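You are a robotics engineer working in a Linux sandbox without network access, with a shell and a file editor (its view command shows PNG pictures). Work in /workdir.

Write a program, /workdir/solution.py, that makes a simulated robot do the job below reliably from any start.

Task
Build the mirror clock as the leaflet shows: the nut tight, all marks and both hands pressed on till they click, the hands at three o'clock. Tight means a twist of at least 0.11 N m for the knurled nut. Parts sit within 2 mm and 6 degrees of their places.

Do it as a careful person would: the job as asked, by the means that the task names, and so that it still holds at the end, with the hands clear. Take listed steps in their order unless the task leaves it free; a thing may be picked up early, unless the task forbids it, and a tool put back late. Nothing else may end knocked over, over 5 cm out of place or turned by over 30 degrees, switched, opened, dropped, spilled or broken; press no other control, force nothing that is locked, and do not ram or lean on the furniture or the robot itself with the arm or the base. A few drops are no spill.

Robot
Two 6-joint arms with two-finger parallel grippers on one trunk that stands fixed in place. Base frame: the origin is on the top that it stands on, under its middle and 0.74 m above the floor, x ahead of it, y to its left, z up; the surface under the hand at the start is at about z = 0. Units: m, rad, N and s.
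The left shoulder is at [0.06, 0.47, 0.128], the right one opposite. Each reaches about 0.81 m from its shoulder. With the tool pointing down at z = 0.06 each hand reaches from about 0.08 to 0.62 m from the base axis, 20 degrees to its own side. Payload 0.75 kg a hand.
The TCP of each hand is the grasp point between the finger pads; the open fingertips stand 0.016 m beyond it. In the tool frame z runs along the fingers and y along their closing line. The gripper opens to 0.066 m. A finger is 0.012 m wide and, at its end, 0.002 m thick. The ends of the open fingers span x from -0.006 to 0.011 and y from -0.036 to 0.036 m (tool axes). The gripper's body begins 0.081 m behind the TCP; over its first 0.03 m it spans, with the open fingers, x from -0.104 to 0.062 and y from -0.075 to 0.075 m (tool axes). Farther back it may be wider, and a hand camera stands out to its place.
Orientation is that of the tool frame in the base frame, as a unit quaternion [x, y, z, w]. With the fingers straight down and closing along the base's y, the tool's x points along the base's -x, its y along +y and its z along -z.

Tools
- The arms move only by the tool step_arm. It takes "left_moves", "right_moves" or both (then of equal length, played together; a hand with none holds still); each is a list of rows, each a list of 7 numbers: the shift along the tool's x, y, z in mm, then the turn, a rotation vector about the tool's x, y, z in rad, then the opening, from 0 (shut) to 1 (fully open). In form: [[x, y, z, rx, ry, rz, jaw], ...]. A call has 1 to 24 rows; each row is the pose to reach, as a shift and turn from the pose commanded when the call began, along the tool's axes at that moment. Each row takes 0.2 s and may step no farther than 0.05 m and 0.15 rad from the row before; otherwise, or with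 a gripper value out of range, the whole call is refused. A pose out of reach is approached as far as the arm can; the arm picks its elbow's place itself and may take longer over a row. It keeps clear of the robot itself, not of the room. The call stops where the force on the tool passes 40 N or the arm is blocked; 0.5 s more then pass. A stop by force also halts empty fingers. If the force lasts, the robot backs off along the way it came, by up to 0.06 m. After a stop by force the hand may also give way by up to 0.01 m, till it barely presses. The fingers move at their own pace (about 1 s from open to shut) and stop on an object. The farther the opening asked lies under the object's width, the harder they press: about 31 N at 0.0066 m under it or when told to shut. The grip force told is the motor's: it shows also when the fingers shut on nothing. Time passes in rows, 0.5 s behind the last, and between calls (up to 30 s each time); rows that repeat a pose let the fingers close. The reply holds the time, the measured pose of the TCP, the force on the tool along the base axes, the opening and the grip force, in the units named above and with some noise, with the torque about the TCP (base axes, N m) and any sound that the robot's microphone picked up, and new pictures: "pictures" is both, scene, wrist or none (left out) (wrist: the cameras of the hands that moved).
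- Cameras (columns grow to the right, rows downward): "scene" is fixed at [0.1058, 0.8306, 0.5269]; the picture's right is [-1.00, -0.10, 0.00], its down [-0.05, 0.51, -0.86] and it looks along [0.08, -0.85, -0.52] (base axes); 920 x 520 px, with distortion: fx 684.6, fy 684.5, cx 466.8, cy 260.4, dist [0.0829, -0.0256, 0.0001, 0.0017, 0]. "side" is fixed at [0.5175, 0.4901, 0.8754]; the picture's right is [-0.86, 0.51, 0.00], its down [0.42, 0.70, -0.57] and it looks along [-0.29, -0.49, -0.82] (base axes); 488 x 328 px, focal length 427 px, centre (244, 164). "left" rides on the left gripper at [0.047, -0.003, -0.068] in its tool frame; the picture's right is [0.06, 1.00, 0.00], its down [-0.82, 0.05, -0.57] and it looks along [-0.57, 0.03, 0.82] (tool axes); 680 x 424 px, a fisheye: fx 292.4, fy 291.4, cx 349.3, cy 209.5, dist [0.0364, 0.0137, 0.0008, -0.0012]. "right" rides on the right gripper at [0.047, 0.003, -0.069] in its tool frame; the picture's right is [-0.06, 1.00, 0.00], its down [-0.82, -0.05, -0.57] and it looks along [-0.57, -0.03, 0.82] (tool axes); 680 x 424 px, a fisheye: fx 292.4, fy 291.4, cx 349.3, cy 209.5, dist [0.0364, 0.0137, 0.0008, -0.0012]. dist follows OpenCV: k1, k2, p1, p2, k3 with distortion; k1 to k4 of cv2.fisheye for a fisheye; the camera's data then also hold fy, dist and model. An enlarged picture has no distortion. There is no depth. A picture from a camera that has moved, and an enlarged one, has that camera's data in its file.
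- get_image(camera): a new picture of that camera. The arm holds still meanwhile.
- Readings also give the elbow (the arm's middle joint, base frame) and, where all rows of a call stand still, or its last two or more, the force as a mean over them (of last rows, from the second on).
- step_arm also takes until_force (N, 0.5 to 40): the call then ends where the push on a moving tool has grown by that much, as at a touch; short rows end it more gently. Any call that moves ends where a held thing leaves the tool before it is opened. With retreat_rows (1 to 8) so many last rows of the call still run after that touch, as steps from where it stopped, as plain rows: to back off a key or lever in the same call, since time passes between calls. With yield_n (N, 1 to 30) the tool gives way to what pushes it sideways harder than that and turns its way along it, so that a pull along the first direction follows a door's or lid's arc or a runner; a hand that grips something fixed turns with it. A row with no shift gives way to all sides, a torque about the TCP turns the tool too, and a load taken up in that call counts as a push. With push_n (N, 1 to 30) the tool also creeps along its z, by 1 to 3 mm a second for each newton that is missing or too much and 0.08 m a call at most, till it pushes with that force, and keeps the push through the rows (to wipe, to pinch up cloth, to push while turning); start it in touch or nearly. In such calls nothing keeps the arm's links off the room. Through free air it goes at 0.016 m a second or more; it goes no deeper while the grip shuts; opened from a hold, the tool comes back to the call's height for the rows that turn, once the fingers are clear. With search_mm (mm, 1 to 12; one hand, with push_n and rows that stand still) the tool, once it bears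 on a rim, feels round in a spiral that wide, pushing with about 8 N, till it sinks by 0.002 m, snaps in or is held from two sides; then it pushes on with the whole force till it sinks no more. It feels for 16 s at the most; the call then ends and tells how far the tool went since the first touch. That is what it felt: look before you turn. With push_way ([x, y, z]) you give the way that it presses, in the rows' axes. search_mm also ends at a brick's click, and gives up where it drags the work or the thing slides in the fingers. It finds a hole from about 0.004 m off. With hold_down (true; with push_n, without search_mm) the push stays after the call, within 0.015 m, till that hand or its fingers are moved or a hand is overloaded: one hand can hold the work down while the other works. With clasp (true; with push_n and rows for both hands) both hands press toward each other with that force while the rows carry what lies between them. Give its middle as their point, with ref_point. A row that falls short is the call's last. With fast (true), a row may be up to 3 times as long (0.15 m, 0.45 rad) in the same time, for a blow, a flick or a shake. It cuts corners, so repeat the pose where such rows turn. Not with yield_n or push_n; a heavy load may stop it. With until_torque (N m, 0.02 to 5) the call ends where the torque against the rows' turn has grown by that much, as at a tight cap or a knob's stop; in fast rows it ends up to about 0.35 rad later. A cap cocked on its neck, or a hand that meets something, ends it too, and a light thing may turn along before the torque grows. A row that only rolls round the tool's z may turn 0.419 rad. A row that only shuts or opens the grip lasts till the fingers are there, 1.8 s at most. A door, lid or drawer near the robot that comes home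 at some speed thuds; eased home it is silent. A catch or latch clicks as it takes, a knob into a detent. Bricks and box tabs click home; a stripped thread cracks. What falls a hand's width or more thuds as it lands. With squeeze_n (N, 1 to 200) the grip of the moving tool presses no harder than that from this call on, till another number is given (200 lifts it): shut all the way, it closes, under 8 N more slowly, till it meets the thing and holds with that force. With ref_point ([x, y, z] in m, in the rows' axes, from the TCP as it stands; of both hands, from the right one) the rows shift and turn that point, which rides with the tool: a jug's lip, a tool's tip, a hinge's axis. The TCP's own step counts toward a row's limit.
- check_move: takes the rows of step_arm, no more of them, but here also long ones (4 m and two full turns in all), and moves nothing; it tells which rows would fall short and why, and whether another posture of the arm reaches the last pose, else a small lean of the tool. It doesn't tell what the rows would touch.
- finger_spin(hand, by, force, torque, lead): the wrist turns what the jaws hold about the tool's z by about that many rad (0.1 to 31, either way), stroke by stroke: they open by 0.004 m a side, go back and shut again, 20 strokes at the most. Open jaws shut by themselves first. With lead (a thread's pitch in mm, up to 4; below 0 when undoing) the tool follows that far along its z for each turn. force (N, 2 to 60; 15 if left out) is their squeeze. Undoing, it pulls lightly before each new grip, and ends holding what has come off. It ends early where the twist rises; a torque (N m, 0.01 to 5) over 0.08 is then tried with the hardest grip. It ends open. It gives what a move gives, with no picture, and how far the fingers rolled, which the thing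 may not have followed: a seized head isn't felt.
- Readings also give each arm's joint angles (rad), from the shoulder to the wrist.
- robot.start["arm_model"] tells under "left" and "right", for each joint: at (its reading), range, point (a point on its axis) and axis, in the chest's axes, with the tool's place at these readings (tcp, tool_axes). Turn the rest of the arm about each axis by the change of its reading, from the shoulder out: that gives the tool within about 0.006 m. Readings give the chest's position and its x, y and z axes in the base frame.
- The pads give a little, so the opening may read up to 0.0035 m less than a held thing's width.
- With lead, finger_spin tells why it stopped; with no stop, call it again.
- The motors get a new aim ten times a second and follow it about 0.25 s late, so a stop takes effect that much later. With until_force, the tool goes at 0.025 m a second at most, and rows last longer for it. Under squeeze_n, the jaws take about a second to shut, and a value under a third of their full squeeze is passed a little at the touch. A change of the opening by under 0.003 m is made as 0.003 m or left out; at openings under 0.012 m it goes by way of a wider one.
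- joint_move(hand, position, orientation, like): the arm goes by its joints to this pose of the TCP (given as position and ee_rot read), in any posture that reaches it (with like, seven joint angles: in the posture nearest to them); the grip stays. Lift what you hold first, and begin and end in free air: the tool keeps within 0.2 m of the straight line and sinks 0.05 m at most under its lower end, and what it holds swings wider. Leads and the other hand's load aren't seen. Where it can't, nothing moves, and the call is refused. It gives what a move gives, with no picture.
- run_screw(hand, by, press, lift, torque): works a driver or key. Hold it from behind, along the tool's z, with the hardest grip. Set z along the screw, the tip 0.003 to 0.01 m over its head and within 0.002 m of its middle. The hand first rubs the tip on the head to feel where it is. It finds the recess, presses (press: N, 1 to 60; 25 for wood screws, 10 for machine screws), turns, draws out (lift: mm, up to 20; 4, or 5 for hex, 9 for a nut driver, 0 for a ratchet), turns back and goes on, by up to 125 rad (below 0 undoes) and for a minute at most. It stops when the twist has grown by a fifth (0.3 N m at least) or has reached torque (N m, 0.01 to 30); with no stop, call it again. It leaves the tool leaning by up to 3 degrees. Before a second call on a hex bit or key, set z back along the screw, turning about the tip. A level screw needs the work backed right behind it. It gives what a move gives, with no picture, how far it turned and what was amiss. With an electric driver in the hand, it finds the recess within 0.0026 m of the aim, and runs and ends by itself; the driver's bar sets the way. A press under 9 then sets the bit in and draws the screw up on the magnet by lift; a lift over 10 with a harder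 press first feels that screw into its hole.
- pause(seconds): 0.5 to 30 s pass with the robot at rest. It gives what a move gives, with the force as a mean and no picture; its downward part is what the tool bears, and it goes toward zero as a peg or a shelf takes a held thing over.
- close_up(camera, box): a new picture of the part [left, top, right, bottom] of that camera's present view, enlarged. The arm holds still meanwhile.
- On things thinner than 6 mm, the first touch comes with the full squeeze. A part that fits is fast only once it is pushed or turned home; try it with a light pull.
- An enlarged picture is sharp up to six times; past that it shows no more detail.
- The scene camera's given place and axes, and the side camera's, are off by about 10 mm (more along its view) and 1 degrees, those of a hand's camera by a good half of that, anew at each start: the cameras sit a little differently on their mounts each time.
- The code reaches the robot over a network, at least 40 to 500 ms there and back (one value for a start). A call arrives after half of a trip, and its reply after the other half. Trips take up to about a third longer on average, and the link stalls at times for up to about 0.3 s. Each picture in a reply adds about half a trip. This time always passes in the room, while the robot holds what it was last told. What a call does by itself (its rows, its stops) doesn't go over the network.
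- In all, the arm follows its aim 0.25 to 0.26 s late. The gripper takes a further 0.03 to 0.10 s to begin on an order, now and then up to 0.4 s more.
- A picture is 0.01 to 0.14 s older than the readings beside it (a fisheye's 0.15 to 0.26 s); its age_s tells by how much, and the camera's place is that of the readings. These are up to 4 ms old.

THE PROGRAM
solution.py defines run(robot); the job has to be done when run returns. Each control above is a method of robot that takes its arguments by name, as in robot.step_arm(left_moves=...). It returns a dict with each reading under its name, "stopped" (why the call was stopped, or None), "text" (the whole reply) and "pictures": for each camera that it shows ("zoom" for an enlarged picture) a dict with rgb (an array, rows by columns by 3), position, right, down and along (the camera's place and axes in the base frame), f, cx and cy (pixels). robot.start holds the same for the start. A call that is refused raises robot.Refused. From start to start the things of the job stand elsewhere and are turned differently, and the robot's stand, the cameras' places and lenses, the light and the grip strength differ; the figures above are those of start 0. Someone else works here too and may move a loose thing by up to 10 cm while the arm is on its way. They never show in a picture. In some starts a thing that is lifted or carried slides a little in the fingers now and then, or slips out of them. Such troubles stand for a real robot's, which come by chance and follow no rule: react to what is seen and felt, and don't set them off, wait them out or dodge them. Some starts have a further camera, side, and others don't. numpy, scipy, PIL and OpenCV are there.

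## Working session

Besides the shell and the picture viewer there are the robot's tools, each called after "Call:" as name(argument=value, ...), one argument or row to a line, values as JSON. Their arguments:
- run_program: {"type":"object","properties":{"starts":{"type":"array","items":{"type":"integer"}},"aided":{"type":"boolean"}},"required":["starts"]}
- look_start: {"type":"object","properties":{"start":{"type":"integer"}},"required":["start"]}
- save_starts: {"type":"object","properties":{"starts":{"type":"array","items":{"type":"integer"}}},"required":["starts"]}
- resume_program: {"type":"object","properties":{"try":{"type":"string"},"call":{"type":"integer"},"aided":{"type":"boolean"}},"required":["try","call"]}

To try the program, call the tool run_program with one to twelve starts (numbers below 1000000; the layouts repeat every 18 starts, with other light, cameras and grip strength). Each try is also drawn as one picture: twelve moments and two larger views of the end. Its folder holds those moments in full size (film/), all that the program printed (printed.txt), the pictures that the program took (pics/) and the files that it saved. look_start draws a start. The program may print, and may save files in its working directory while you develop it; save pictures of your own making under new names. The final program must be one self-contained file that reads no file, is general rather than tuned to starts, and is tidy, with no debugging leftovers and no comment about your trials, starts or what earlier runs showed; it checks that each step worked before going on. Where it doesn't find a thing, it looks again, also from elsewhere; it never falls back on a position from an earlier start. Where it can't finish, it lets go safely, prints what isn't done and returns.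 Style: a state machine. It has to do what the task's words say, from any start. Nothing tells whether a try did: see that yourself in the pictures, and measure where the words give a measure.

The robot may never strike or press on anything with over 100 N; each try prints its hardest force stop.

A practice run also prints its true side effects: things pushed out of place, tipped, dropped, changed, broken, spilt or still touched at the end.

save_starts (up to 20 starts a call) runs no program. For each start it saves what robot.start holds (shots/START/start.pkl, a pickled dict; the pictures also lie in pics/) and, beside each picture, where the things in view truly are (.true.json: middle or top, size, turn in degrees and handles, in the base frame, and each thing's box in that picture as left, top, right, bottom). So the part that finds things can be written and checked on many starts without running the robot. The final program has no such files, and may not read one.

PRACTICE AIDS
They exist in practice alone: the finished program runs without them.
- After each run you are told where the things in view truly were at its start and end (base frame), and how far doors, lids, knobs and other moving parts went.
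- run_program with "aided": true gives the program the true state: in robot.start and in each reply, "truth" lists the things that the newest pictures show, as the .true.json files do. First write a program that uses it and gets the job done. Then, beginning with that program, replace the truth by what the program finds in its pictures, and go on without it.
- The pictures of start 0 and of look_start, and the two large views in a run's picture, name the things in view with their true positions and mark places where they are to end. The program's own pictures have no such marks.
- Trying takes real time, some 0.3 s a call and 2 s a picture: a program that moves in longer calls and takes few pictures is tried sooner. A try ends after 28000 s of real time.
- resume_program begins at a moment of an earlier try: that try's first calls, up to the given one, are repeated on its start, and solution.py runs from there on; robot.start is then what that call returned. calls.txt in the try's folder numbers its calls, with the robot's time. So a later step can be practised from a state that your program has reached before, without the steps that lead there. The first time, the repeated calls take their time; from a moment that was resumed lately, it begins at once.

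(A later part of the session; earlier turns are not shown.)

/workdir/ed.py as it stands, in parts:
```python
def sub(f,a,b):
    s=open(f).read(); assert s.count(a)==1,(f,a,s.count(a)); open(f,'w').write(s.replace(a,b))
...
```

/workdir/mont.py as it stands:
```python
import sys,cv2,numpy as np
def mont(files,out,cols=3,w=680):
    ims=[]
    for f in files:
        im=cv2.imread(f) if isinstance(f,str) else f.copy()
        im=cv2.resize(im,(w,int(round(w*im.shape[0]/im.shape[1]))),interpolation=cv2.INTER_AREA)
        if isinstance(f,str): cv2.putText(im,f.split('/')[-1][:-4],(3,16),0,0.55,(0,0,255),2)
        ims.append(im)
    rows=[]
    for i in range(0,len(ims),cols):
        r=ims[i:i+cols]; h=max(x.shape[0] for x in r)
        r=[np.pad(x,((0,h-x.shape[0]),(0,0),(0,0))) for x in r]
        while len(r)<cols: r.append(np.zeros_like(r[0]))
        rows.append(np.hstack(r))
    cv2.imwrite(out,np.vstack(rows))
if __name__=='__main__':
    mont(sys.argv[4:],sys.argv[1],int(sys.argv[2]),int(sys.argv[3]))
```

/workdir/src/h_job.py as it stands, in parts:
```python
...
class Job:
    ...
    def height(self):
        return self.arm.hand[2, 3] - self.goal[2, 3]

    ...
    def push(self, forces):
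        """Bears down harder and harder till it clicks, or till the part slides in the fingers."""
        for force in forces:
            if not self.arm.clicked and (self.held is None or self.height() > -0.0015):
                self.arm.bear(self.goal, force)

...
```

```bash
cd /workdir && sed -n 305,400p src/h_job.py
```

```text
            self.use(arm)
            for bearing, span, heading in SURVEYS[(self.tries['survey'] - 1) % len(SURVEYS)]:
                self.travel(self.post(bearing * arm.sign, span, 0.2, heading * arm.sign, 0.4), FULL_OPENING)
                self.glance()
        return self.choose

    def choose(self):
        """Takes up the leaflet's next step: a part for it, a seat and an arm."""
        if not self.todo:
            return self.finish
        kind = self.todo[0].kind
        things = ([thing for thing in self.things if kind in thing.kinds]
                  or [thing for thing in self.things if thing.colour == kind.colour and thing.pose is None and not thing.doubts])
        if not things:
            return self.survey
        self.thing = thing = min(things, key=lambda thing: thing.doubts + 2 * (thing.sightings < 2) - self.on_dial(thing.place)
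                                 + self.arm.chain.span(thing.place))
        owner = self.nearest_arm(thing.place)
        self.seat = min((seat for seat in self.todo if seat.kind is kind), key=lambda seat: sum(
            arm.chain.span((self.dial @ seat.place)[:3, 3]) ** 8 * (1 if arm is owner else -1) for arm in self.arms))
        part, relief = pose(p=thing.place - kind.centre) if thing.pose is None else thing.pose, self.relief(thing)
        costs = {arm: plan_grasp(arm, relief, kind, part, self.dial @ self.seat.place, thing.shunned)[2] for arm in self.arms}
        self.use(min(self.arms, key=lambda arm: min(costs[arm], 500) + (arm is not owner) * (3 if thing.pose is None else 0.5)))
        return self.look

    def look(self):
        """Looks closely at the chosen thing, from further sides while it is unclear what it is or which end is up."""
        arm, thing = self.arm, self.thing
        thing.doubts += 1
        best, missed, sighted = (None, None, 0.0), 0, False

        def end_on(rays):
            return 30 * (np.abs(rays @ best[1][:3, 2]) < 0.45) if best[2] > 0.6 and best[0].is_mark else 0

        def at_thing(blobs):
            return sorted((blob for blob in blobs if blob.colour == thing.colour and norm(blob.place - thing.place) < 0.03),
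                          key=lambda blob: norm(blob.place - thing.place))
        for ray in self.views(thing.place, end_on):
            blobs = at_thing(self.glance())
            size = max([0.02, *(blob.length for blob in blobs), *(2 * kind.radius for kind in thing.kinds)])
            picture = arm.zoom(thing.place, size / 2 + 0.012 + 0.015 * missed)
            fitter, blobs = Fitter(picture, arm.mount, arm.width), at_thing(self.blobs(picture))[:1] + blobs[:1]
            sighted |= bool(blobs)
            for blob in blobs + [thing] * (thing.pose is not None):
                levels = self.dial[2, 3] - np.array([0, 0.005]) if self.on_dial(blob.place) else np.array([MAT_Z, 0])
                kind, part, score = recognise(fitter, arm.camera(picture), blob, levels)
                if kind and kind.is_mark and abs(ray @ part[:3, 2]) < 0.3:
                    score = min(score, 0.61)
                if score > best[2]:
                    best = kind, part, score
                if score > 0.6:
                    break
            missed += best[2] < 0.45
            if best[2] > 0.75 or missed >= min(thing.sightings, 2):
                break
        if best[2] > 0.6:
            thing.know(*best[:2])
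            return self.pick if best[0] is self.seat.kind else self.choose
        if not sighted:
            self.things.remove(thing)
            if thing.sightings > 1:
                self.look_round(thing.place)
        elif thing.doubts >= 2:
            thing.kinds, thing.pose = [], None
        return self.choose

    def look_round(self, point):
        """Looks for parts near a point from above, from two sides."""
        for side in (1, -1):
            wish = unit(rot_z(self.arm.chain.bearing(point)) @ [-0.3, 0.3 * side, 1])
            with suppress(Trouble):
                self.travel(plan_view(self.arm, self.relief(), point + 0.06 * UP, lambda rays: 40 * (1 - rays @ wish)), FULL_OPENING)
                self.glance()

    # ------------------------------------------------------------ states: moving a part

    def take(self):
        """Closes the fingers on the chosen thing. Tells whether that still lay where it was seen."""
        arm, thing, kind = self.arm, self.thing, self.seat.kind
        for again in (True, False):
            grasp, self.grip_width, _ = plan_grasp(arm, self.relief(thing), kind, thing.pose, self.dial @ self.seat.place,
                                                   thing.shunned)
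            if grasp is None:
                raise Trouble('the part is out of reach')
            if not again or near(arm.hand, grasp @ VIEW, 0.02, 0.35):
                break
            self.travel(grasp @ VIEW, FULL_OPENING)
            part, score = self.measure(kind, [thing.pose], lambda shift, turn: np.r_[shift / 0.003, turn / [0.01, 0.01, 0.05]])
            if score < 0.5:
                return False
            thing.know(kind, part)
        thing.shunned.append(grasp)
        held = inv(grasp) @ thing.pose
        above = grasp @ pose(p=[0, 0, 0.016])
        arm.go(above, self.grip_width + SPARE, via=[grasp @ pose(p=[0, 0, 0.035])], shift=0.015)
        arm.settle(grasp @ pose(p=[0, 0, 0.011]), 0.0015, 0.002)
```

```bash
cd /workdir && cat src/e_arm.py
```

```text
# ---------------------------------------------------------------- moving an arm

FULL_OPENING = 0.066
ROW_SHIFT, ROW_TURN = 0.045, 0.14
NEAR_FOOT, NEAR_TRUNK = 0.245, 0.15  # within these, the robot may hold the hand off the arm's foot or the trunk
STIFFNESS = np.array([100, 265, 227, 20, 37, 20])  # of the joints, N m per rad


class Trouble(Exception):
    """A step did not work."""


class Arm:
    """One arm. Poses are true poses of the hand frame, except `read` and `command`, which are in the robot's terms."""

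    def __init__(self, robot, side):
        self.robot, self.side = robot, side
        self.sign = 1 if side == 'left' else -1
        self.chain = Chain(robot.start, side)
        self.errors = np.zeros(7)
        self.clicked = self.synced = False
        self.take(robot.start)
        self.command, self.opening = self.read, self.width
        self.mounts_read = []
        self.mount = self.seen_mount = self.nominal_mount = inv(self.read) @ Picture(robot.start['pictures'][side]).read
        self.mount_spread = np.diag(np.repeat([0.006, 0.007], 3) ** 2)
        self.learnt = np.zeros((3, 6))

    def take(self, reply):
        def value(name):
            return np.array(reply[f'{self.side}_{name}'], float)
        self.read = pose(Rotation.from_quat(value('ee_rot')).as_matrix(), value('position')) @ HAND
        self.q = value('joint angles')[JOINTS]
        self.width, self.stopped = float(value('width')), reply.get('stopped')
        self.clicked |= 'snap' in str(reply.get('heard'))
        self.fell_short = 'out of reach' in reply.get('text', '')
        self.picture = None

    def find_mount(self):
        """Finds how the camera truly sits on the hand, where the open fingers show well enough."""
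        self.sync()
        if self.width < FULL_OPENING - 0.002:
            self.grip(FULL_OPENING)
        picture = self.photo()
        found = fit_mount(picture, self.nominal_mount, self.width)
        if found is not None:
            self.seen_mount, self.mount_spread = found
            self.mount = self.seen_mount

    def joint_errors(self, q, errors):
        span = np.linalg.norm(self.chain.forward(q)[..., :2, 3] - self.chain.shoulder[:2], axis=-1)
        return errors[:6] + errors[6] * (span - 0.4)[..., None] * np.eye(6)[1]

    def correction(self, q, errors):
        """The move that takes a pose as read, in posture q, to the true pose."""
        return self.chain.forward(q + self.joint_errors(q, errors)) @ np.linalg.inv(self.chain.forward(q))

    @property
    def hand(self):
        return self.correction(self.q, self.errors) @ self.read

    def camera(self, picture):
        """The true pose of the camera for a picture just taken."""
        return self.correction(self.q, self.errors) @ picture.read @ inv(self.nominal_mount) @ self.mount

    def posture(self, goal):
        """The joint readings at which the hand truly is at the goal, or None where it cannot be."""
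        q = self.chain.solve(goal)
        if q is None:
            return None
        q = q - self.joint_errors(q, self.errors)
        return q if (q > self.chain.range[:, 0] + 0.05).all() and (q < self.chain.range[:, 1] - 0.05).all() else None

    def can_take(self, goals, opening):
        """Whether the hand can come down from above through these poses. Near its own body, the robot is asked."""
        postures = [self.posture(T) for T in (lifted(goals[0], 0.03), *goals)]
        if any(q is None for q in postures):
            return False
        if self.chain.span(goals[-1][:3, 3]) > NEAR_FOOT and norm(goals[-1][:2, 3]) > NEAR_TRUNK:
            return True
        last = [self.chain.forward(q - self.lag(q, np.zeros(6))) for q in postures]
        top = lifted(last[0], 0.1)
        raised = lifted(self.command, max(top[2, 3] - self.command[2, 3], 0))
        first = [self.chain.between(raised, top, share) for share in np.linspace(0, 1, 7)]
        short = self.robot.check_move(**self.moves(first + last, opening)).get(f'{self.side} hand would fall short', '')
        return all(int(row) <= len(first) for row in re.findall(r'\d+', str(short).split('(')[0]))

    def moves(self, commands, opening):
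        before = inv(self.command @ inv(HAND))
        return {self.side + '_moves': [[*map(float, untwist(before @ T @ inv(HAND)) * [1000, 1000, 1000, 1, 1, 1]),
                                        float(min(opening / FULL_OPENING, 1))] for T in commands]}

    def play(self, commands, opening=None, **options):
        """Sends poses, given in the robot's terms, as rows."""
        self.opening = self.opening if opening is None else opening
        for first in range(0, len(commands), 24):
            part = commands[first:first + 24]
            self.take(self.robot.step_arm(**self.moves(part, self.opening), **options))
            self.command = part[-1]
            self.synced &= not (self.stopped or self.fell_short)
            if self.stopped or (self.fell_short and not near(self.read, self.command, 0.015, 0.06)):
                self.command = self.read
                if self.stopped and 'until_torque' in options:
                    return
                raise Trouble(f'the {self.side} arm was stopped ({self.stopped or "out of reach"})')

    def sync(self):
        """Makes the command known again, as it is not at the start or after a stop."""
        if not self.synced:
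            command = self.chain.forward(self.q - self.lag(self.q, np.zeros(6)))
            tool = command @ inv(HAND)
            self.take(self.robot.joint_move(hand=self.side, position=tool[:3, 3].tolist(),
                                            orientation=Rotation.from_matrix(tool[:3, :3]).as_quat().tolist(),
                                            like=np.insert(self.q, 2, 0.0).tolist()))
            self.command, self.synced = command, True

    def grip(self, opening):
        self.play([self.command], opening)

    def photo(self):
        """A picture from the hand's camera. As that lags, the arm rests first. Its place is the hand's finest reading."""
        if self.picture is None:
            self.take(self.robot.pause(seconds=0.5))
            self.picture = Picture(self.robot.get_image(camera=self.side)['pictures'][self.side])
            self.mounts_read.append(untwist(inv(self.read) @ self.picture.read))
            self.nominal_mount = twist(np.mean(self.mounts_read, 0))
            self.read = self.picture.read @ inv(self.nominal_mount)
        return self.picture

    def zoom(self, point, half):
        """An enlarged picture of what lies within `half` of the point."""
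        whole = self.photo()
        point = apply(inv(self.camera(whole)), point)
        reach = min(half * whole.f[0] / norm(point), whole.height / 2 - 2)
        middle = np.clip(whole.project(point), reach + 1, [whole.width - 1 - reach, whole.height - 1 - reach])
        box = [int(x) for x in (*(middle - reach), *(middle + reach))]
        return Picture(self.robot.close_up(camera=self.side, box=box)['pictures']['zoom'], whole)

    def way(self, first, last, shift=ROW_SHIFT):
        """Poses one row apart that lead from one command to another."""
        count = 1
        while True:
            poses = [first] + [self.chain.between(first, last, (k + 1) / count) for k in range(count)]
            steps = np.array([untwist(HAND @ inv(a) @ b @ inv(HAND)) for a, b in zip(poses, poses[1:])])
            need = max(np.linalg.norm(steps[:, :3], axis=1).max() / shift, np.linalg.norm(steps[:, 3:], axis=1).max() / ROW_TURN)
            if need <= 1:
                return poses[1:]
            count = max(count + 1, int(count * need))

    def lag(self, q, way):
        """How far the joints end from their command in posture q, after a slow move in the given directions."""
        span = self.chain.span(self.chain.forward(q)[:3, 3])
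        sag = np.array([0, 0.040 * span, 0.008, 0, 0.001, 0])
        friction = np.array([0.0042, 0.025 * span, 0.008, 0.002, 0.003, 0.0055])
        learnt = np.where(way > 0, self.learnt[0], np.where(way < 0, self.learnt[1], self.learnt[:2].mean(0)))
        return sag - way * friction + learnt

    def go(self, goal, opening=None, via=(), shift=ROW_SHIFT, **options):
        """Moves by way of the given poses to the goal, to within a few millimetres."""
        commands, before = [self.command], self.q
        for T in [*via, goal]:
            q = self.posture(T)
            if q is None:
                raise Trouble('a pose is out of reach')
            way = np.clip((q - before) / 0.03, -1, 1)
            commands += self.way(commands[-1], self.chain.forward(q - self.lag(q, 0.7 * way)), shift)
            before = q
        self.play(commands[1:], opening, **options)

    def rise(self, height, shift):
        poses = [self.chain.within_reach(lifted(self.hand, z)) for z in sorted({min(height, 0.03), height})]
        if any(self.posture(T) is None for T in poses):
            self.play(self.way(self.command, self.chain.within_reach(lifted(self.command, height)), shift))
        else:
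            self.go(poses[-1], via=poses[:-1], shift=shift)

    def step_joints(self, change, rows=2, **options):
        """A small move of the joints, with their friction allowed for."""
        way = np.sign(change) * (np.abs(change) > 0.0004)
        before, now = self.q, self.chain.solve(self.command, self.q)
        expected = self.lag(before + change, way)
        aim = before + change - expected
        aim = np.where(way * (aim - now) < np.abs(change) * np.abs(way), now + change, aim)
        aim = np.where((way == 0) & (np.arange(6) > 2), now, aim)
        poses = list(self.chain.forward(np.linspace(now, aim, rows + 1)[1:]))
        self.play(poses, **options)
        moved = way * (self.q - before) > 0.002
        for k, direction in enumerate((1, -1)):
            self.learnt[k] += 0.4 * (moved & (way == direction)) * np.clip(self.q - aim - expected, -0.006, 0.006)

    def miss(self, goal, hand=None):
        hand = self.hand if hand is None else hand
        return np.r_[goal[:3, 3] - hand[:3, 3], rotvec(goal[:3, :3] @ hand[:3, :3].T)]

    def correct(self, miss, coarse, **options):
        """One correction. Unless it is coarse, the shoulder and waist stand still and the wrist leans a little."""
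        J = self.chain.jacobian(self.q)[1]
        change = np.zeros(6)
        if coarse:
            change = np.linalg.solve(J, miss)
        else:
            free = [2, 3, 4, 5] if abs(miss[2]) > 0.001 else [3, 4, 5]
            weights = np.array([1, 1, 1, 0.003, 0.003, 0.1])
            change[free] = np.linalg.lstsq(weights[:, None] * J[:, free], weights * miss, rcond=None)[0]
        self.step_joints(change, rows=max(2, int(norm(miss[:3]) / 0.008) + 1), **options)

    def settle(self, goal, across, up, attempts=5):
        """Corrects till the hand is that near to the goal, across and in height."""
        for _ in range(attempts):
            miss = self.miss(goal)
            if norm(miss[:2]) < across and abs(miss[2]) < up and norm(miss[3:]) < 0.03:
                return
            self.correct(miss, norm(miss[:2]) > 0.004 or norm(miss[3:5]) > 0.025)

    def bear(self, goal, force, rows=3, **options):
        """Keeps the hand over the goal, at the height it has, and bears down with about that force."""
        q = self.posture(pose(goal[:3, :3], [*goal[:2, 3], self.hand[2, 3]]))
        if q is None:
            raise Trouble('a pose is out of reach')
        give = -force * self.chain.jacobian(q)[1][2] / STIFFNESS
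        aim = q + give - self.lag(q, np.sign(give) * (np.abs(give) > 0.001))
        now = self.chain.solve(self.command, self.q)
        self.play(list(self.chain.forward(np.linspace(now, aim, rows + 1)[1:])), **options)

    def wiggle(self, radius):
        """Circles the fingertips and rocks them about their axis, by the wrist alone."""
        q = self.chain.solve(self.command, self.q)
        turns = 0.9 * np.arange(10)
        sizes = (radius / 0.2 + 0.003) * np.array([0.5, *[1] * 8, 0])
        changes = sizes[:, None] * np.c_[np.zeros((10, 3)), np.cos(turns), np.sin(turns), 3 * np.sin(1.7 * turns)]
        self.play(list(self.chain.forward(q + changes)))

    def roll(self, angle, step, **options):
        """Turns the hand about its axis by the last joint alone; counterclockwise is above 0."""
        q = self.chain.solve(self.command, self.q)
        angles = np.linspace(0, angle, int(abs(angle) / step) + 2)[1:] * np.sign(self.chain.axes[5, 2])
        self.play(list(self.chain.forward(q + angles[:, None] * np.eye(6)[5])), **options)

    def torque_after(self, angle):
        """Rolls the hand a little. Gives the torque that then stands against that, the joint's friction included."""
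        self.roll(angle, 0.1)
        return -np.sign(angle) * np.mean([self.robot.pause(seconds=0.5)[self.side + '_torque'][2] for _ in range(4)])
```

```bash
cd /workdir && cat src/g_plan.py; cat ed.py bx.sh; cat devjob.py; cat o_x.py
```

```text
# ---------------------------------------------------------------- planning

VIEW = pose(p=[-0.012, 0, 0.05])  # from a grasp to where the hand looks at it
TALL = 1.0
LEANS = np.array([pose(rot_y(a)) for a in np.linspace(-0.6, 0.6, 13)])
YAWS = np.array([pose(rot_z(a)) for a in np.arange(24) * np.pi / 12])
CRUISE, OVER_FOOT = 0.09, 0.14  # the least height of a longer move, and of any move near the arm's foot
SPARE = 0.013  # by how much the fingers open beyond a part


def hand_points(opening):
    """Points on the gripper in the hand frame; all but the fingers' are set low to leave them more room."""
    fingers = [lattice([-0.0065 - 0.3 * z, 0.0055 + 0.2 * z],
                       np.outer([-1, 1], [opening / 2, min(opening / 2 + 0.002 + 0.5 * z, 0.075)]).ravel(), [z])
               for z in (0, 0.005, 0.01, 0.018, 0.028, 0.04, 0.055)]
    rail = lattice([-0.03, 0, 0.03], np.linspace(-0.078, 0.078, 7), [0.075])
    bracket = lattice(np.linspace(0.03, 0.11, 4), [-0.03, 0, 0.03], [0.088, 0.14])
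    camera = lattice([-0.065, -0.045, -0.025], [-0.025, 0, 0.025], [0.062])
    return np.concatenate([*fingers, rail, bracket, camera, ring(0.035, 0, 8) + WRIST])


class Relief:
    """A height map of what stands on the table, made of convex shapes: each is some points and its top."""

    STEP, CORNER, SHAPE = 0.002, np.array([-0.3, -0.8]), (800, 550)
    TIGHT, WIDE = 0.002, 0.012

    def __init__(self, shapes):
        heights = np.zeros(self.SHAPE, np.float32)
        for points, top in sorted(shapes, key=lambda shape: shape[1]):
            cv2.fillConvexPoly(heights, cv2.convexHull(self.cells(points)), float(top))
        self.maps = {margin: cv2.dilate(heights, cv2.getStructuringElement(cv2.MORPH_ELLIPSE, (size, size)))
                     for margin in (self.TIGHT, self.WIDE) for size in [2 * round(margin / self.STEP) + 1]}

    def cells(self, points):
        cells = np.round((points[..., :2] - self.CORNER) / self.STEP)
        return np.clip(cells, 0, np.array(self.SHAPE[::-1]) - 1).astype(np.int32)

    def rise(self, points, margin):
        """How far each set of points has to rise to clear all low things, and whether a tall one is in its way."""
        cells = self.cells(points)
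        heights = self.maps[margin][cells[..., 1], cells[..., 0]]
        return (np.where(heights < TALL, heights, 0) - points[..., 2]).max(-1), (heights >= TALL).any(-1)

    def crowding(self, arm, hands, points):
        """The cost of how near to other things the hand, with these points, and the forearm come in each pose."""
        wrist = (hands[:, :3, :3] @ WRIST + hands[:, :3, 3])[:, None]
        back = (arm.chain.shoulder - wrist) * [1, 1, 0]
        along = wrist + np.linspace(0, 1, 10)[:, None] * (back - 0.12 * unit(back))
        aside = 0.035 * np.cross(UP, unit(back))
        points = np.concatenate([points @ np.swapaxes(hands[:, :3, :3], 1, 2) + hands[:, None, :3, 3],
                                 along + aside, along - aside], 1)
        (tight, blocked), (wide, close) = self.rise(points, self.TIGHT), self.rise(points, self.WIDE)
        return np.where(blocked, np.inf, (tight > 0) * (40 + 2000 * tight) + 3 * (wide > 0) + 5 * close)

    def cost(self, arm, hands, points, steepest=np.pi):
        """How awkward and how crowded each hand pose is; infinite where it cannot be had or leans more than `steepest`."""
        wrist = hands[..., :3, :3] @ WRIST + hands[..., :3, 3] - arm.chain.shoulder
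        reach = np.linalg.norm(wrist + 0.03 * UP, axis=-1)
        tilt = np.arccos(np.clip(hands[..., 2, 2], -1, 1))
        heading = wrap(np.arctan2(hands[..., 1, 0], hands[..., 0, 0]) - np.arctan2(wrist[..., 1], wrist[..., 0]))
        costs = (tilt / 0.3) ** 2 + (heading / 1.5) ** 2 + (np.maximum(reach - 0.55, 0) / 0.025) ** 2
        possible = (reach < REACH) & (np.abs(heading) < 2.85) & (tilt < steepest)
        costs[possible] += self.crowding(arm, hands[possible], points) + cramping(arm, hands[possible], points)
        return np.where(possible, costs, np.inf)


def cramping(arm, hands, points):
    """The cost of how near the hand, with these points, comes to the room that the robot keeps round the arm's foot."""
    points = points @ np.swapaxes(hands[:, :3, :3], 1, 2) + hands[:, None, :3, 3]
    room = np.interp(points[..., 2], [0, 0.115, 0.145], [0.1, 0.088, 0.05])
    depth = (room - np.linalg.norm(points[..., :2] - arm.chain.shoulder[:2], axis=-1)).max(-1, initial=-1)
    return np.where(depth < 0.028, (np.maximum(depth + 0.02, 0) / 0.006) ** 2, np.inf)


def cheapest(arm, hands, costs, opening, approach=()):
    """The index of the cheapest hand pose that the arm can take, by way of the approach's poses from it; or None."""
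    for k in np.argsort(costs)[:min(60, np.isfinite(costs).sum())]:
        if arm.can_take([*(hands[k] @ T for T in approach), hands[k]], opening):
            return k
    return None


def plan_view(arm, relief, point, dislike):
    """A pose from which the hand looks at the point; dislike(rays) is the cost of the directions toward the camera."""
    hands = (pose(p=point) @ YAWS[:, None] @ LEANS[::2] @ VIEW).reshape(-1, 4, 4)
    hands, extra = np.r_[hands, hands @ pose(p=[-0.012, 0, 0.05])], np.repeat([0, 8], len(hands))
    rays = unit((hands @ arm.mount)[:, :3, 3] - point)
    k = cheapest(arm, hands, relief.cost(arm, hands, hand_points(FULL_OPENING)) + dislike(rays) + extra, FULL_OPENING)
    if k is None:
        raise Trouble('no pose to look from')
    return hands[k]


def grasps(arm, kind, part, floor):
    """Hand poses that take the part, the width between the fingers in each, and the cost of how poorly each holds it."""
    depth = 0.004 if kind.is_mark else 0.003
    ways = [(turn[:3, 1], [0, 0, kind.tips + depth], kind.width, 0) for turn in kind.turns]
    if kind.is_hand:
        ways.append((-ways[0][0], *ways[0][1:3], 8))  # with its blade toward the camera, it is seen and held less well
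    if kind.is_mark:
        ways += [(sense * UP, kind.middle, kind.height, 0) for sense in (-1, 1)]
    if kind.is_mark or kind is NUT:  # close by the arm's foot, there may be only one way to get at it
        outward, aside = rot_z(arm.chain.bearing(part[:3, 3])).T[:2] @ part[:3, :3]
        ways += [(aside, kind.middle + shift * outward, np.ptp(kind.corners @ aside), 15 + 5000 * shift) for shift in (0.003, 0.006)]
    tips = lattice([-0.005, 0.005], [-(kind.width + SPARE) / 2, (kind.width + SPARE) / 2], [0])
    hands, widths, costs = [], [], []
    for axis, point, width, cost in ways:
        across = part[:3, :3] @ axis
        if abs(across[2]) < 0.45:
            up = unit(UP - across[2] * across)
            leaning = pose(np.c_[np.cross(across, up), across, up], apply(part, point)) @ LEANS @ pose(p=-depth * UP)
            lift = np.maximum(floor + 0.0025 - (leaning[:, 2, :3] @ tips.T).min(1) - leaning[:, 2, 3], 0) / leaning[:, 2, 2]
            leaning[:, :3, 3] += lift[:, None] * leaning[:, :3, 2]
            hands.append(leaning)
            widths += [width] * len(lift)
            costs.append(cost + (lift / 0.0015) ** 2 + (across[2] / 0.12) ** 2)
    if not hands:
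        raise Trouble(f'the {kind.name} lies so that it cannot be taken')
    return np.concatenate(hands), np.array(widths), np.concatenate(costs)


def seating(arm, relief, kind, seat, helds):
    """For each way of holding the part and each of its turns: the hand pose that seats it, and its cost."""
    hands = seat @ kind.turns @ inv(helds)[:, None]
    return hands, relief.cost(arm, lifted(hands, 0.003), hand_points(kind.width + SPARE), 0.42)


def landing(kind, helds):
    """For each way of holding the part and each lean of the hand: the cost of how it lands when it is let go."""
    tilt = np.arccos(np.clip((LEANS @ helds[:, None])[..., 2, 2], -1, 1))
    lying = np.where((np.abs(tilt - np.pi / 2) < 0.42) & kind.is_mark, 30 + ((tilt - np.pi / 2) / 0.2) ** 2, np.inf)
    return np.where(tilt < 0.65, (tilt / 0.22) ** 2, lying)


def plan_grasp(arm, relief, kind, part, seat, shunned):
    """The hand pose that takes the part so that it can be seated, or else set down well; the width it takes, and its cost."""
    foot = foot_of(kind, part)
    on_edge = 0.1 < tilt_of(part) < 1.2 and foot < MAT_Z / 2
    hands, widths, costs = grasps(arm, kind, part, foot + on_edge * (MAT_Z - 0.001))
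    helds = inv(hands) @ part
    direct = seating(arm, relief, kind, seat, helds)[1].min(1)
    indirect = 12 + (landing(kind, helds) + (np.arccos(LEANS[:, 2, 2]) / 0.3) ** 2).min(1)
    costs += (relief.cost(arm, hands, hand_points(kind.width + SPARE)) + np.minimum(direct, indirect)
              + relief.crowding(arm, hands @ VIEW, hand_points(FULL_OPENING)))
    if kind is ROSETTE:
        costs += (helds[:, 0, 2] / 0.1) ** 2
    for hand in shunned:
        costs += 15 * (np.einsum('kij,ij->k', hands[:, :3, :3], hand[:3, :3]) > 1 + 2 * np.cos(0.35))
    k = cheapest(arm, hands, costs, kind.width + SPARE, [VIEW])
    return (None, None, np.inf) if k is None else (hands[k], widths[k], costs[k])


def plan_seating(arm, relief, kind, seat, held, inertia):
    """The hand pose in which the held part sits at its seat, or None; inertia is the cost of turning the hand for it."""
    hands, costs = (x[0] for x in seating(arm, relief, kind, seat, held[None]))
    k = cheapest(arm, hands, costs + inertia * np.linalg.norm(hands[:, :3, :3] - arm.hand[:3, :3], axis=(1, 2)), arm.width)
    return None if k is None else hands[k]


def plan_spot(arm, relief, kind, held, dial, next_arm):
    """A hand pose in which the held part rests on the dial's free face, where the next arm can take it."""
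    parts = LEANS @ held
    leans = LEANS.copy()
    leans[:, :2, 3] = -(parts[:, :3, :3] @ kind.middle + parts[:, :3, 3])[:, :2]
    leans[:, 2, 3] = [-foot_of(kind, part) for part in parts]
    spots = np.array([pose(p=p) for p in apply(dial, np.r_[ring(0.046, 0, 12), ring(0.058, 0, 12)])])
    hands = spots[:, None, None] @ YAWS[:, None] @ leans
    far = np.array([max(next_arm.chain.span(spot[:3, 3]) - 0.45, 0) / 0.04 for spot in spots])
    points = np.r_[hand_points(arm.width + SPARE), apply(held, kind.cloud)]
    costs = relief.cost(arm, lifted(hands, 0.002), points) + landing(kind, held[None])[0] + far[:, None, None] ** 2
    hands = hands.reshape(-1, 4, 4)
    k = cheapest(arm, hands, costs.ravel() + 0.1 * np.linalg.norm(hands[:, :3, :3] - arm.hand[:3, :3], axis=(1, 2)), arm.width)
    if k is None:
        raise Trouble(f'no place to set the {kind.name} down')
    return hands[k]


def plan_path(arm, relief, goal, points):
    """Poses by which the hand, with these points, gets to the goal: over low things, and round tall ones."""
    chain, start = arm.chain, arm.hand
    if near(start, goal, 0.008, 0.15):
        return []
    free = [*(chain.shoulder + rot_z(-0.75 * arm.sign) @ [0.3, 0, 0])[:2], 0.1]
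    turned_to = [pose(rot_z(chain.bearing(free) - chain.bearing(T[:3, 3])) @ T[:3, :3], free) for T in (start, goal)]
    best = None
    for stops in ([], turned_to[1:], turned_to[:1], turned_to):
        poses = [start]
        for a, b in zip([start, *stops], [*stops, goal]):
            count = 1 + int(max(norm(a[:3, 3] - b[:3, 3]) / 0.025, abs(chain.heading(a) - chain.heading(b)) / 0.13))
            poses += [chain.between(a, b, (k + 1) / count) for k in range(count)]
        crowding = relief.crowding(arm, lifted(np.array(poses), 0.5), points)
        faults = np.minimum(crowding / 50, 2).sum() + 0.5 * len(stops)
        if best is None or faults < best[0]:
            best = faults, poses
        if faults < 0.5:
            break
    poses = best[1]
    for spread in (True, False):
        needs = np.array([max(T[2, 3] + max(relief.rise(apply(T, points), relief.WIDE)[0] + 0.01, 0),
                              OVER_FOOT * (chain.span(T[:3, 3]) < NEAR_FOOT)) for T in poses])
        if spread:
            needs = np.max([needs, np.r_[needs[1:], 0], np.r_[0, needs[:-1]]], 0).clip(CRUISE * (not near(start, goal, 0.08, np.pi)))
        heights = np.minimum(np.maximum.accumulate(needs), np.maximum.accumulate(needs[::-1])[::-1])
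        poses = [chain.within_reach(lifted(T, z - T[2, 3])) for T, z in zip(poses, heights)]
    return [T for T in poses if arm.posture(T) is not None]
def sub(f,a,b):
    s=open(f).read(); assert s.count(a)==1,(f,a,s.count(a)); open(f,'w').write(s.replace(a,b))
A='src/e_arm.py'; G='src/g_plan.py'; H='src/h_job.py'; F='src/f_parts.py'; C='src/d_calibration.py'; B='src/b_dial.py'
#!/bin/bash
# experiment build: library + dev wrapper + given files
cd /workdir; cat src/[a-y]_*.py devrobot.py "$@" > solution.py; python3 -m py_compile solution.py

# ---- tracing (not part of the final program)
import functools as _ft, os as _os
_T0=_tm.time()
def _P(T):
    if T is None: return None
    return f"{mm(T[:3,3]).tolist()} t{np.degrees(tilt_of(T)):.1f} y{np.degrees(yaw_of(T)):.1f}"
def _wrap(owner,name,after=None,before=None):
    f=getattr(owner,name) if owner else globals()[name]
    @_ft.wraps(f)
    def g(*a,**k):
        if before: say(before(*a,**k))
        try: r=f(*a,**k)
        except Exception as e:
            if before and name in _STATES: say('!!',name,repr(e)[:200])
            if name in _STATES and not isinstance(e,Trouble): say(_tb.format_exc())
            raise
        if after: say(after(r,*a,**k))
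        return r
    if owner: setattr(owner,name,g)
    else: globals()[name]=g
_STATES='calibrate survey choose look pick carry set_down insert press screw straighten check recover find_dial give_up finish'.split()
for _n in _STATES: _wrap(Job,_n,before=(lambda n:lambda s:f"== {n} {s.arm.side[0]} {s.seat.name if s.seat else ''} t{s.robot.t:.0f} call{s.robot.n} w{_tm.time()-_T0:.0f}"+(f" at {mm(s.thing.place).tolist()}" if n=='look' else ''))(_n))
_wrap(Job,'glance',after=lambda r,s:'glance '+' '.join(f"{b.colour[0]}{len(b.kinds)}{np.round(b.place[:2]*1000).astype(int).tolist()}" for b in r).replace(', ',',')+f' things {len(s.things)}')
_wrap(Job,'see_dial',after=lambda r,s:f'dial {_P(s.dial)}')
_wrap(Job,'measure',after=lambda r,s,kind,g,l:f'measure {kind.name} s{r[1]:.2f} {_P(r[0])} guess-off {mm(untwist(inv(g[0])@r[0])).tolist()}')
_wrap(Job,'inspect',after=lambda r,s:f'held {_P(s.held)}')
_wrap(Job,'measure_seated',after=lambda r,s,*h:f'seated {_P(r)}')
_wrap(Calibration,'agrees',after=lambda r,s:f'cal max {np.abs(s.misses(s.x)).max():.1f} views {[len(v) for v in s.views.values()]} dial {_P(s.dial)} '+' '.join(str(mm(a.errors).tolist()) for a in s.arms))
_wrap(None,'recognise',after=lambda r,*a:f'recognise {r[0].name if r[0] else None} s{r[2]:.2f} {_P(r[1])}')
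_wrap(None,'plan_grasp',after=lambda r,arm,rel,kind,part,*a:'  no grasp' if r[0] is None else f'  grasp {arm.side[0]} c{r[2]:.1f} {_P(r[0])} head{arm.chain.heading(r[0]):.2f} w{r[1]} held {_P(inv(r[0])@part)}')
_wrap(None,'plan_seating',after=lambda r,*a:f'seating {_P(r)}')
_wrap(None,'plan_spot',after=lambda r,arm,rel,kind,held,*a:f'spot {_P(r)} part {_P(r@held)}')
_wrap(Arm,'bear',after=lambda r,s,g,f,**k:f'   bear {f} off {mm(-s.miss(g)).tolist()}')
_wrap(Arm,'settle',after=lambda r,s,g,*a:f'   settled off {mm(-s.miss(g)).tolist()}')
_wrap(Arm,'roll',after=lambda r,s,*a,**k:f"   roll q5 {s.q[5]} torque {s.robot.last[s.side+'_torque']}")
_run0=run
_print=print
def print(*a,file=None,**k):
    if file is None and str(a[0]).startswith(('Not done','The clock','t','Traceback')) or file is None and 'Error' in str(a[0]): _print(*[str(x)[:600] for x in a])
    _print(*a,file=_LOG)
def _main(robot):
    job=Job(robot)
    if ONLY: job.todo=[s for s in job.todo if ONLY(s)]
    job.run(); print(f't{robot.t:.0f} calls {robot.n} pics {robot.npic}')
run=guarded(_main)
_wrap(Arm,'torque_after',after=lambda r,s,a:f'torque {r:.3f}')
_wrap(Job,'tighten',after=lambda r,s,h:f'tighten {r:.3f}')
def _truth(s):
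    t=s.robot.truth
    if not t: return ''
    t=t['things'] if isinstance(t,dict) else t
    return 'TRUE '+' '.join(f"{x['name']} {x['yaw']}" for x in t if 'nut' in x['name'] or 'rosette' in x['name'])
_wrap(Job,'look_at_seat',after=lambda r,s,*a:_truth(s))
_wrap(Job,'wind_back',after=lambda r,s,*a:_truth(s))
ONLY=None
LIMIT=480
_cal=Job.calibrate
def calibrate(s):
    r=_cal(s)
    s.far=s.dial[1,3]<-0.095
    s.todo=[x for x in s.todo if (x.kind in (YELLOW,GREEN) if s.far else x.kind.is_hand)]
    if s.far:
        s.todo=[x for x in s.todo if (s.dial@x.place)[1,3]<s.dial[1,3]][1:3]
    return r
Job.calibrate=calibrate
_gl=Job.glance
def glance(s):
    r=_gl(s)
    if s.far: s.things=[t for t in s.things if t.place[1]<-0.4 or s.on_dial(t.place)]
    return r
Job.glance=glance
_ct=Arm.can_take
def can_take(a,goals,opening):
    n=a.robot.n; r=_ct(a,goals,opening)
    if not r: say('   cannot',_P(goals[-1]),f'head{a.chain.heading(goals[-1]):.2f}',a.robot.last['text'][:260].replace('\n',' / ') if a.robot.n>n else [None if a.posture(T) is None else 'ok' for T in (lifted(goals[0],0.03),*goals)])
    return r
Arm.can_take=can_take
```

```bash
cd /workdir && cat src/[a-y]_*.py > /tmp/cur.py && diff my/final_024.py /tmp/cur.py; cat o_hands.py o_all.py
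```

```text
665c665,667
<         first = [self.chain.between(self.command, lifted(last[0], 0.1), share) for share in np.linspace(0.2, 1, 5)]
---
>         top = lifted(last[0], 0.1)
>         raised = lifted(self.command, max(top[2, 3] - self.command[2, 3], 0))
>         first = [self.chain.between(raised, top, share) for share in np.linspace(0, 1, 7)]
1269c1271
<         ways.append((-ways[0][0], *ways[0][1:]))
---
>         ways.append((-ways[0][0], *ways[0][1:3], 8))  # with its blade toward the camera, it is seen and held less well
1859c1861
<         """Bears down harder and harder till it clicks."""
---
>         """Bears down harder and harder till it clicks, or till the part slides in the fingers."""
1861c1863
<             if not self.arm.clicked:
---
>             if not self.arm.clicked and (self.held is None or self.height() > -0.0015):
1892c1894
<         self.push((6, 9, 12) if seat.clicks else (3,))
---
>         self.push((6, 9, 12, 15, 18, 21) if seat.kind.is_hand else (6, 9, 12) if seat.clicks else (3,))
ONLY=lambda s:s.kind.is_hand
LIMIT=560
ONLY=None
```

```bash
cd /workdir && python3 - <<'E'
from ed import *
sub(H,'''        """Bears down harder and harder till it clicks, or till the part slides in the fingers."""
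        for force in forces:
            if not self.arm.clicked and (self.held is None or self.height() > -0.0015):
''','''        """Bears down harder and harder till it clicks."""
        for force in forces:
            if not self.arm.clicked:
''')
sub(H,"self.push((6, 9, 12, 15, 18, 21) if seat.kind.is_hand else (6, 9, 12) if seat.clicks else (3,))","self.push((6, 9, 12) if seat.kind.is_mark else (3,))  # under a harder push, a hand would turn in the grip")
E
ls runs/026_start55/pics | tr '\n' ' ' | head -c 2500; echo; grep -v '^  \[' runs/026_start55/log.txt | grep -v '^   ' | cut -c1-200 | head -90; cat runs/026_start55/printed.txt | tail -40
```

```text
000_left.json 000_left.png 000_right.json 000_right.png 000_scene.json 000_scene.png 000_side.json 000_side.png 003_left.json 003_left.png 007_right.json 007_right.png 013_right.json 013_right.png 017_right.json 017_right.png 021_right.json 021_right.png 025_right.json 025_right.png 031_left.json 031_left.png 035_left.json 035_left.png 039_left.json 039_left.png 043_left.json 043_left.png 047_left.json 047_left.png 050_left.json 050_left.png 055_left.json 055_left.png 059_left.json 059_left.png 064_right.json 064_right.png 068_right.json 068_right.png 072_right.json 072_right.png 075_right.json 075_right.png 080_left.json 080_left.png 081_zoom.json 081_zoom.png 085_left.json 085_left.png 086_zoom.json 086_zoom.png 090_left.json 090_left.png 091_zoom.json 091_zoom.png 095_left.json 095_left.png 096_zoom.json 096_zoom.png 100_left.json 100_left.png 103_left.json 103_left.png 107_left.json 107_left.png 110_left.json 110_left.png 114_left.json 114_left.png 117_left.json 117_left.png 122_right.json 122_right.png 126_right.json 126_right.png 129_right.json 129_right.png 132_right.json 132_right.png 136_right.json 136_right.png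 140_right.json 140_right.png 143_right.json 143_right.png 146_right.json 146_right.png 152_left.json 152_left.png 156_left.json 156_left.png 159_left.json 159_left.png 162_left.json 162_left.png 166_left.json 166_left.png 169_left.json 169_left.png 172_left.json 172_left.png 176_left.json 176_left.png 180_right.json 180_right.png 184_right.json 184_right.png 187_right.json 187_right.png 190_right.json 190_right.png 194_right.json 194_right.png 197_right.json 197_right.png 200_right.json 200_right.png 203_right.json 203_right.png 208_left.json 208_left.png 211_left.json 211_left.png 215_left.json 215_left.png 218_left.json 218_left.png 
== calibrate l  t0 call0 w0
cal max 3.0 views [5, 5] dial [214.1, -10.8, 36.0] t0.0 y-0.5 [5.6, 1.9, 3.8, -0.8, -42.1, 20.6, 6.7] [-12.6, -1.8, 0.2, 5.5, -4.3, -36.8, 1.8]
== survey l  t61 call32 w193
glance r1[226,-189] r1[89,157] g1[123,-186] g1[178,221] y2[170,-222] y2[300,-172] y2[180,163] y2[100,252] w1[301,155] things 9
glance r1[88,155] r1[180,299] o1[294,339] g1[177,220] y2[178,161] y2[100,250] w1[300,155] things 11
glance r1[180,297] r1[89,155] o1[293,341] g1[176,219] y2[177,160] y2[98,249] things 11
glance r1[183,299] o1[293,341] g1[76,326] y2[96,250] w1[299,155] things 12
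glance r1[88,161] r1[226,-184] r1[112,-228] g1[177,225] g1[121,-182] y2[179,167] y2[168,-216] y1[313,-191] w1[298,153] things 14
glance r1[224,-182] r1[110,-225] g1[119,-179] g1[196,-266] y1[313,-192] y2[167,-214] y2[231,-350] y2[122,-273] things 17
glance r1[110,-222] g1[196,-262] g1[119,-177] y1[315,-198] y2[231,-349] y2[167,-212] y2[122,-270] things 17
glance r1[223,-177] r1[104,-225] y1[310,-193] y2[122,-269] y2[232,-349] things 17
== choose r  t108 call57 w337
  grasp l c3.5 [276.3, 155.0, 12.5] t0.0 y0.0 head0.97 w0.0165 held [0.0, 0.0, -3.5] t0.0 y0.0
  no grasp
== look l hour hand t113 call58 w346 at [300.3, 155.0, 14.0]
glance y1[313,-194] y1[158,-229] w1[299,156] things 17
recognise hour hand s0.80 [316.7, 171.1, 8.6] t0.2 y-135.9
== pick l hour hand t117 call62 w365
  grasp l c4.1 [316.7, 171.1, 12.1] t0.1 y-135.9 head-1.51 w0.0165 held [-0.0, -0.0, -3.5] t0.2 y-0.0
measure hour hand s0.07 [316.1, 170.7, 9.1] t0.2 y-136.0 guess-off [0.7, -0.1, 0.5, -0.3, 0.1, -1.5]
== look l hour hand t124 call66 w384 at [299.5, 154.4, 13.6]
glance g1[113,-198] y1[314,-194] y1[158,-229] things 17
recognise hour hand s0.08 [280.4, 141.2, 8.3] t0.0 y41.1
glance r1[179,306] things 17
recognise hour hand s0.08 [280.0, 135.3, 8.6] t0.0 y43.8
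glance r1[220,-193] r1[83,156] y1[307,-187] y2[175,162] things 16
glance o1[293,339] y2[295,-166] things 16
== choose l hour hand t152 call80 w455
== survey l hour hand t152 call80 w455
glance r1[180,299] o1[293,339] g1[176,220] g1[76,326] y2[178,160] y2[98,250] things 6
glance r1[89,153] r1[181,297] o1[292,340] g1[177,218] g1[75,326] y2[179,160] y2[99,248] things 7
glance r1[182,297] r1[90,154] o1[293,336] g1[178,218] g1[75,326] y2[181,161] y2[99,249] things 7
glance r1[88,156] r1[179,298] o1[293,341] g1[175,219] y2[176,160] y2[98,251] things 7
glance r1[224,-182] r1[110,-225] g1[196,-266] y1[313,-192] y2[167,-214] y2[122,-273] y2[232,-350] things 14
glance r1[225,-180] r1[112,-224] g1[120,-178] g1[197,-263] y1[307,-182] y2[168,-213] y2[123,-270] y2[232,-349] things 15
glance r1[226,-180] r1[112,-224] g1[197,-264] g1[120,-177] y1[310,-194] y2[169,-212] y2[232,-350] y2[122,-271] things 15
glance r1[225,-187] r1[109,-223] g1[118,-179] g1[194,-265] y1[313,-192] y2[166,-213] y2[231,-350] y2[121,-272] things 15
== choose r hour hand t193 call105 w564
== survey r hour hand t193 call105 w564
glance r1[114,-224] g1[123,-178] g1[198,-265] y2[170,-213] y2[125,-271] y2[232,-349] things 6
glance r1[226,-180] r1[112,-224] g1[125,-178] g1[197,-264] y1[313,-192] y2[169,-213] y2[123,-271] y2[232,-350] things 8
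glance r1[222,-180] g1[194,-265] g1[119,-179] y1[311,-196] y2[231,-350] y2[166,-213] things 8
glance r1[222,-180] r1[108,-224] g1[115,-182] g1[194,-265] y1[310,-193] y2[163,-217] y2[121,-272] y2[231,-350] things 8
glance r1[90,152] r1[182,297] o1[291,337] g1[179,218] g1[75,326] y2[180,159] y2[100,249] things 15
glance r1[182,297] g1[178,218] g1[76,326] y2[179,158] y2[99,249] things 15
glance r1[179,299] o1[294,341] g1[175,219] y2[177,161] things 15
glance r1[178,299] o1[293,340] g1[76,327] y2[97,250] things 15
== choose l hour hand t245 call131 w707
== survey l hour hand t245 call131 w707
glance r1[112,-233] r1[227,-189] r1[89,157] g1[123,-187] g1[178,222] y2[170,-222] y2[298,-172] y2[180,163] y2[99,252] things 9
glance r1[88,155] r1[180,299] o1[293,340] g1[176,220] y2[178,160] y2[98,250] things 11
glance r1[180,297] r1[89,154] o1[293,341] g1[176,219] y2[178,160] y2[99,249] things 11
glance r1[184,299] o1[293,341] g1[75,327] y2[97,249] things 12
glance r1[88,161] r1[226,-184] r1[112,-228] g1[179,224] g1[122,-182] y2[181,166] y2[169,-217] y1[313,-191] things 13
glance r1[224,-182] r1[109,-225] g1[120,-180] g1[196,-266] y1[310,-194] y2[167,-214] y2[231,-350] y2[121,-273] things 16
glance r1[110,-222] g1[195,-263] g1[119,-177] y1[315,-198] y2[231,-349] y2[167,-211] y2[122,-269] things 16
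glance r1[223,-178] y1[310,-193] y2[122,-270] y2[231,-349] things 16
== choose r hour hand t290 call156 w834
== survey r hour hand t290 call156 w834
glance r1[225,-182] r1[110,-225] g1[195,-266] y1[310,-193] y2[168,-214] y2[122,-272] y2[232,-349] things 7
glance r1[225,-180] r1[112,-224] g1[120,-178] g1[197,-264] y1[302,-184] y2[169,-213] y2[123,-271] y2[232,-350] things 8
glance r1[225,-180] r1[112,-224] g1[196,-264] g1[121,-177] y1[310,-194] y2[168,-212] y2[232,-350] y2[123,-271] things 8
glance r1[225,-186] r1[109,-224] g1[119,-177] g1[194,-265] y1[310,-194] y2[165,-214] y2[231,-350] y2[121,-271] things 8
glance r1[180,299] o1[293,339] g1[176,220] g1[75,326] y2[178,160] y2[99,251] things 14
glance r1[88,153] r1[181,297] o1[292,340] g1[177,218] g1[75,326] y2[179,159] y2[98,248] things 15
glance r1[182,298] r1[91,154] o1[293,337] g1[178,218] g1[76,326] y2[181,161] y2[99,249] things 15
glance r1[87,155] r1[179,298] o1[294,340] g1[175,220] y2[176,161] y2[98,250] things 15
== choose l hour hand t332 call181 w941
== give_up l hour hand t332 call181 w941
== finish l hour hand t336 call182 w945
Not done: hour hand, minute hand
t339 calls 183 pics 60
Not done: hour hand, minute hand
t339 calls 183 pics 60
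```

```bash
cd /workdir && cd runs/026_start55/pics && python3 /workdir/mont.py /workdir/m.png 2 680 080_left.png 090_left.png 100_left.png 103_left.png 107_left.png 114_left.png; cd /workdir; ls runs/026_start55; cat runs/026_start55/calls.txt | head -5
```

```text
calls.pkl
calls.txt
film
film.png
log.txt
pics
printed.txt
solution.py
1 1.0 s joint_move
2 2.4 s pause
3 2.8 s get_image
4 5.0 s joint_move
5 6.5 s pause
```

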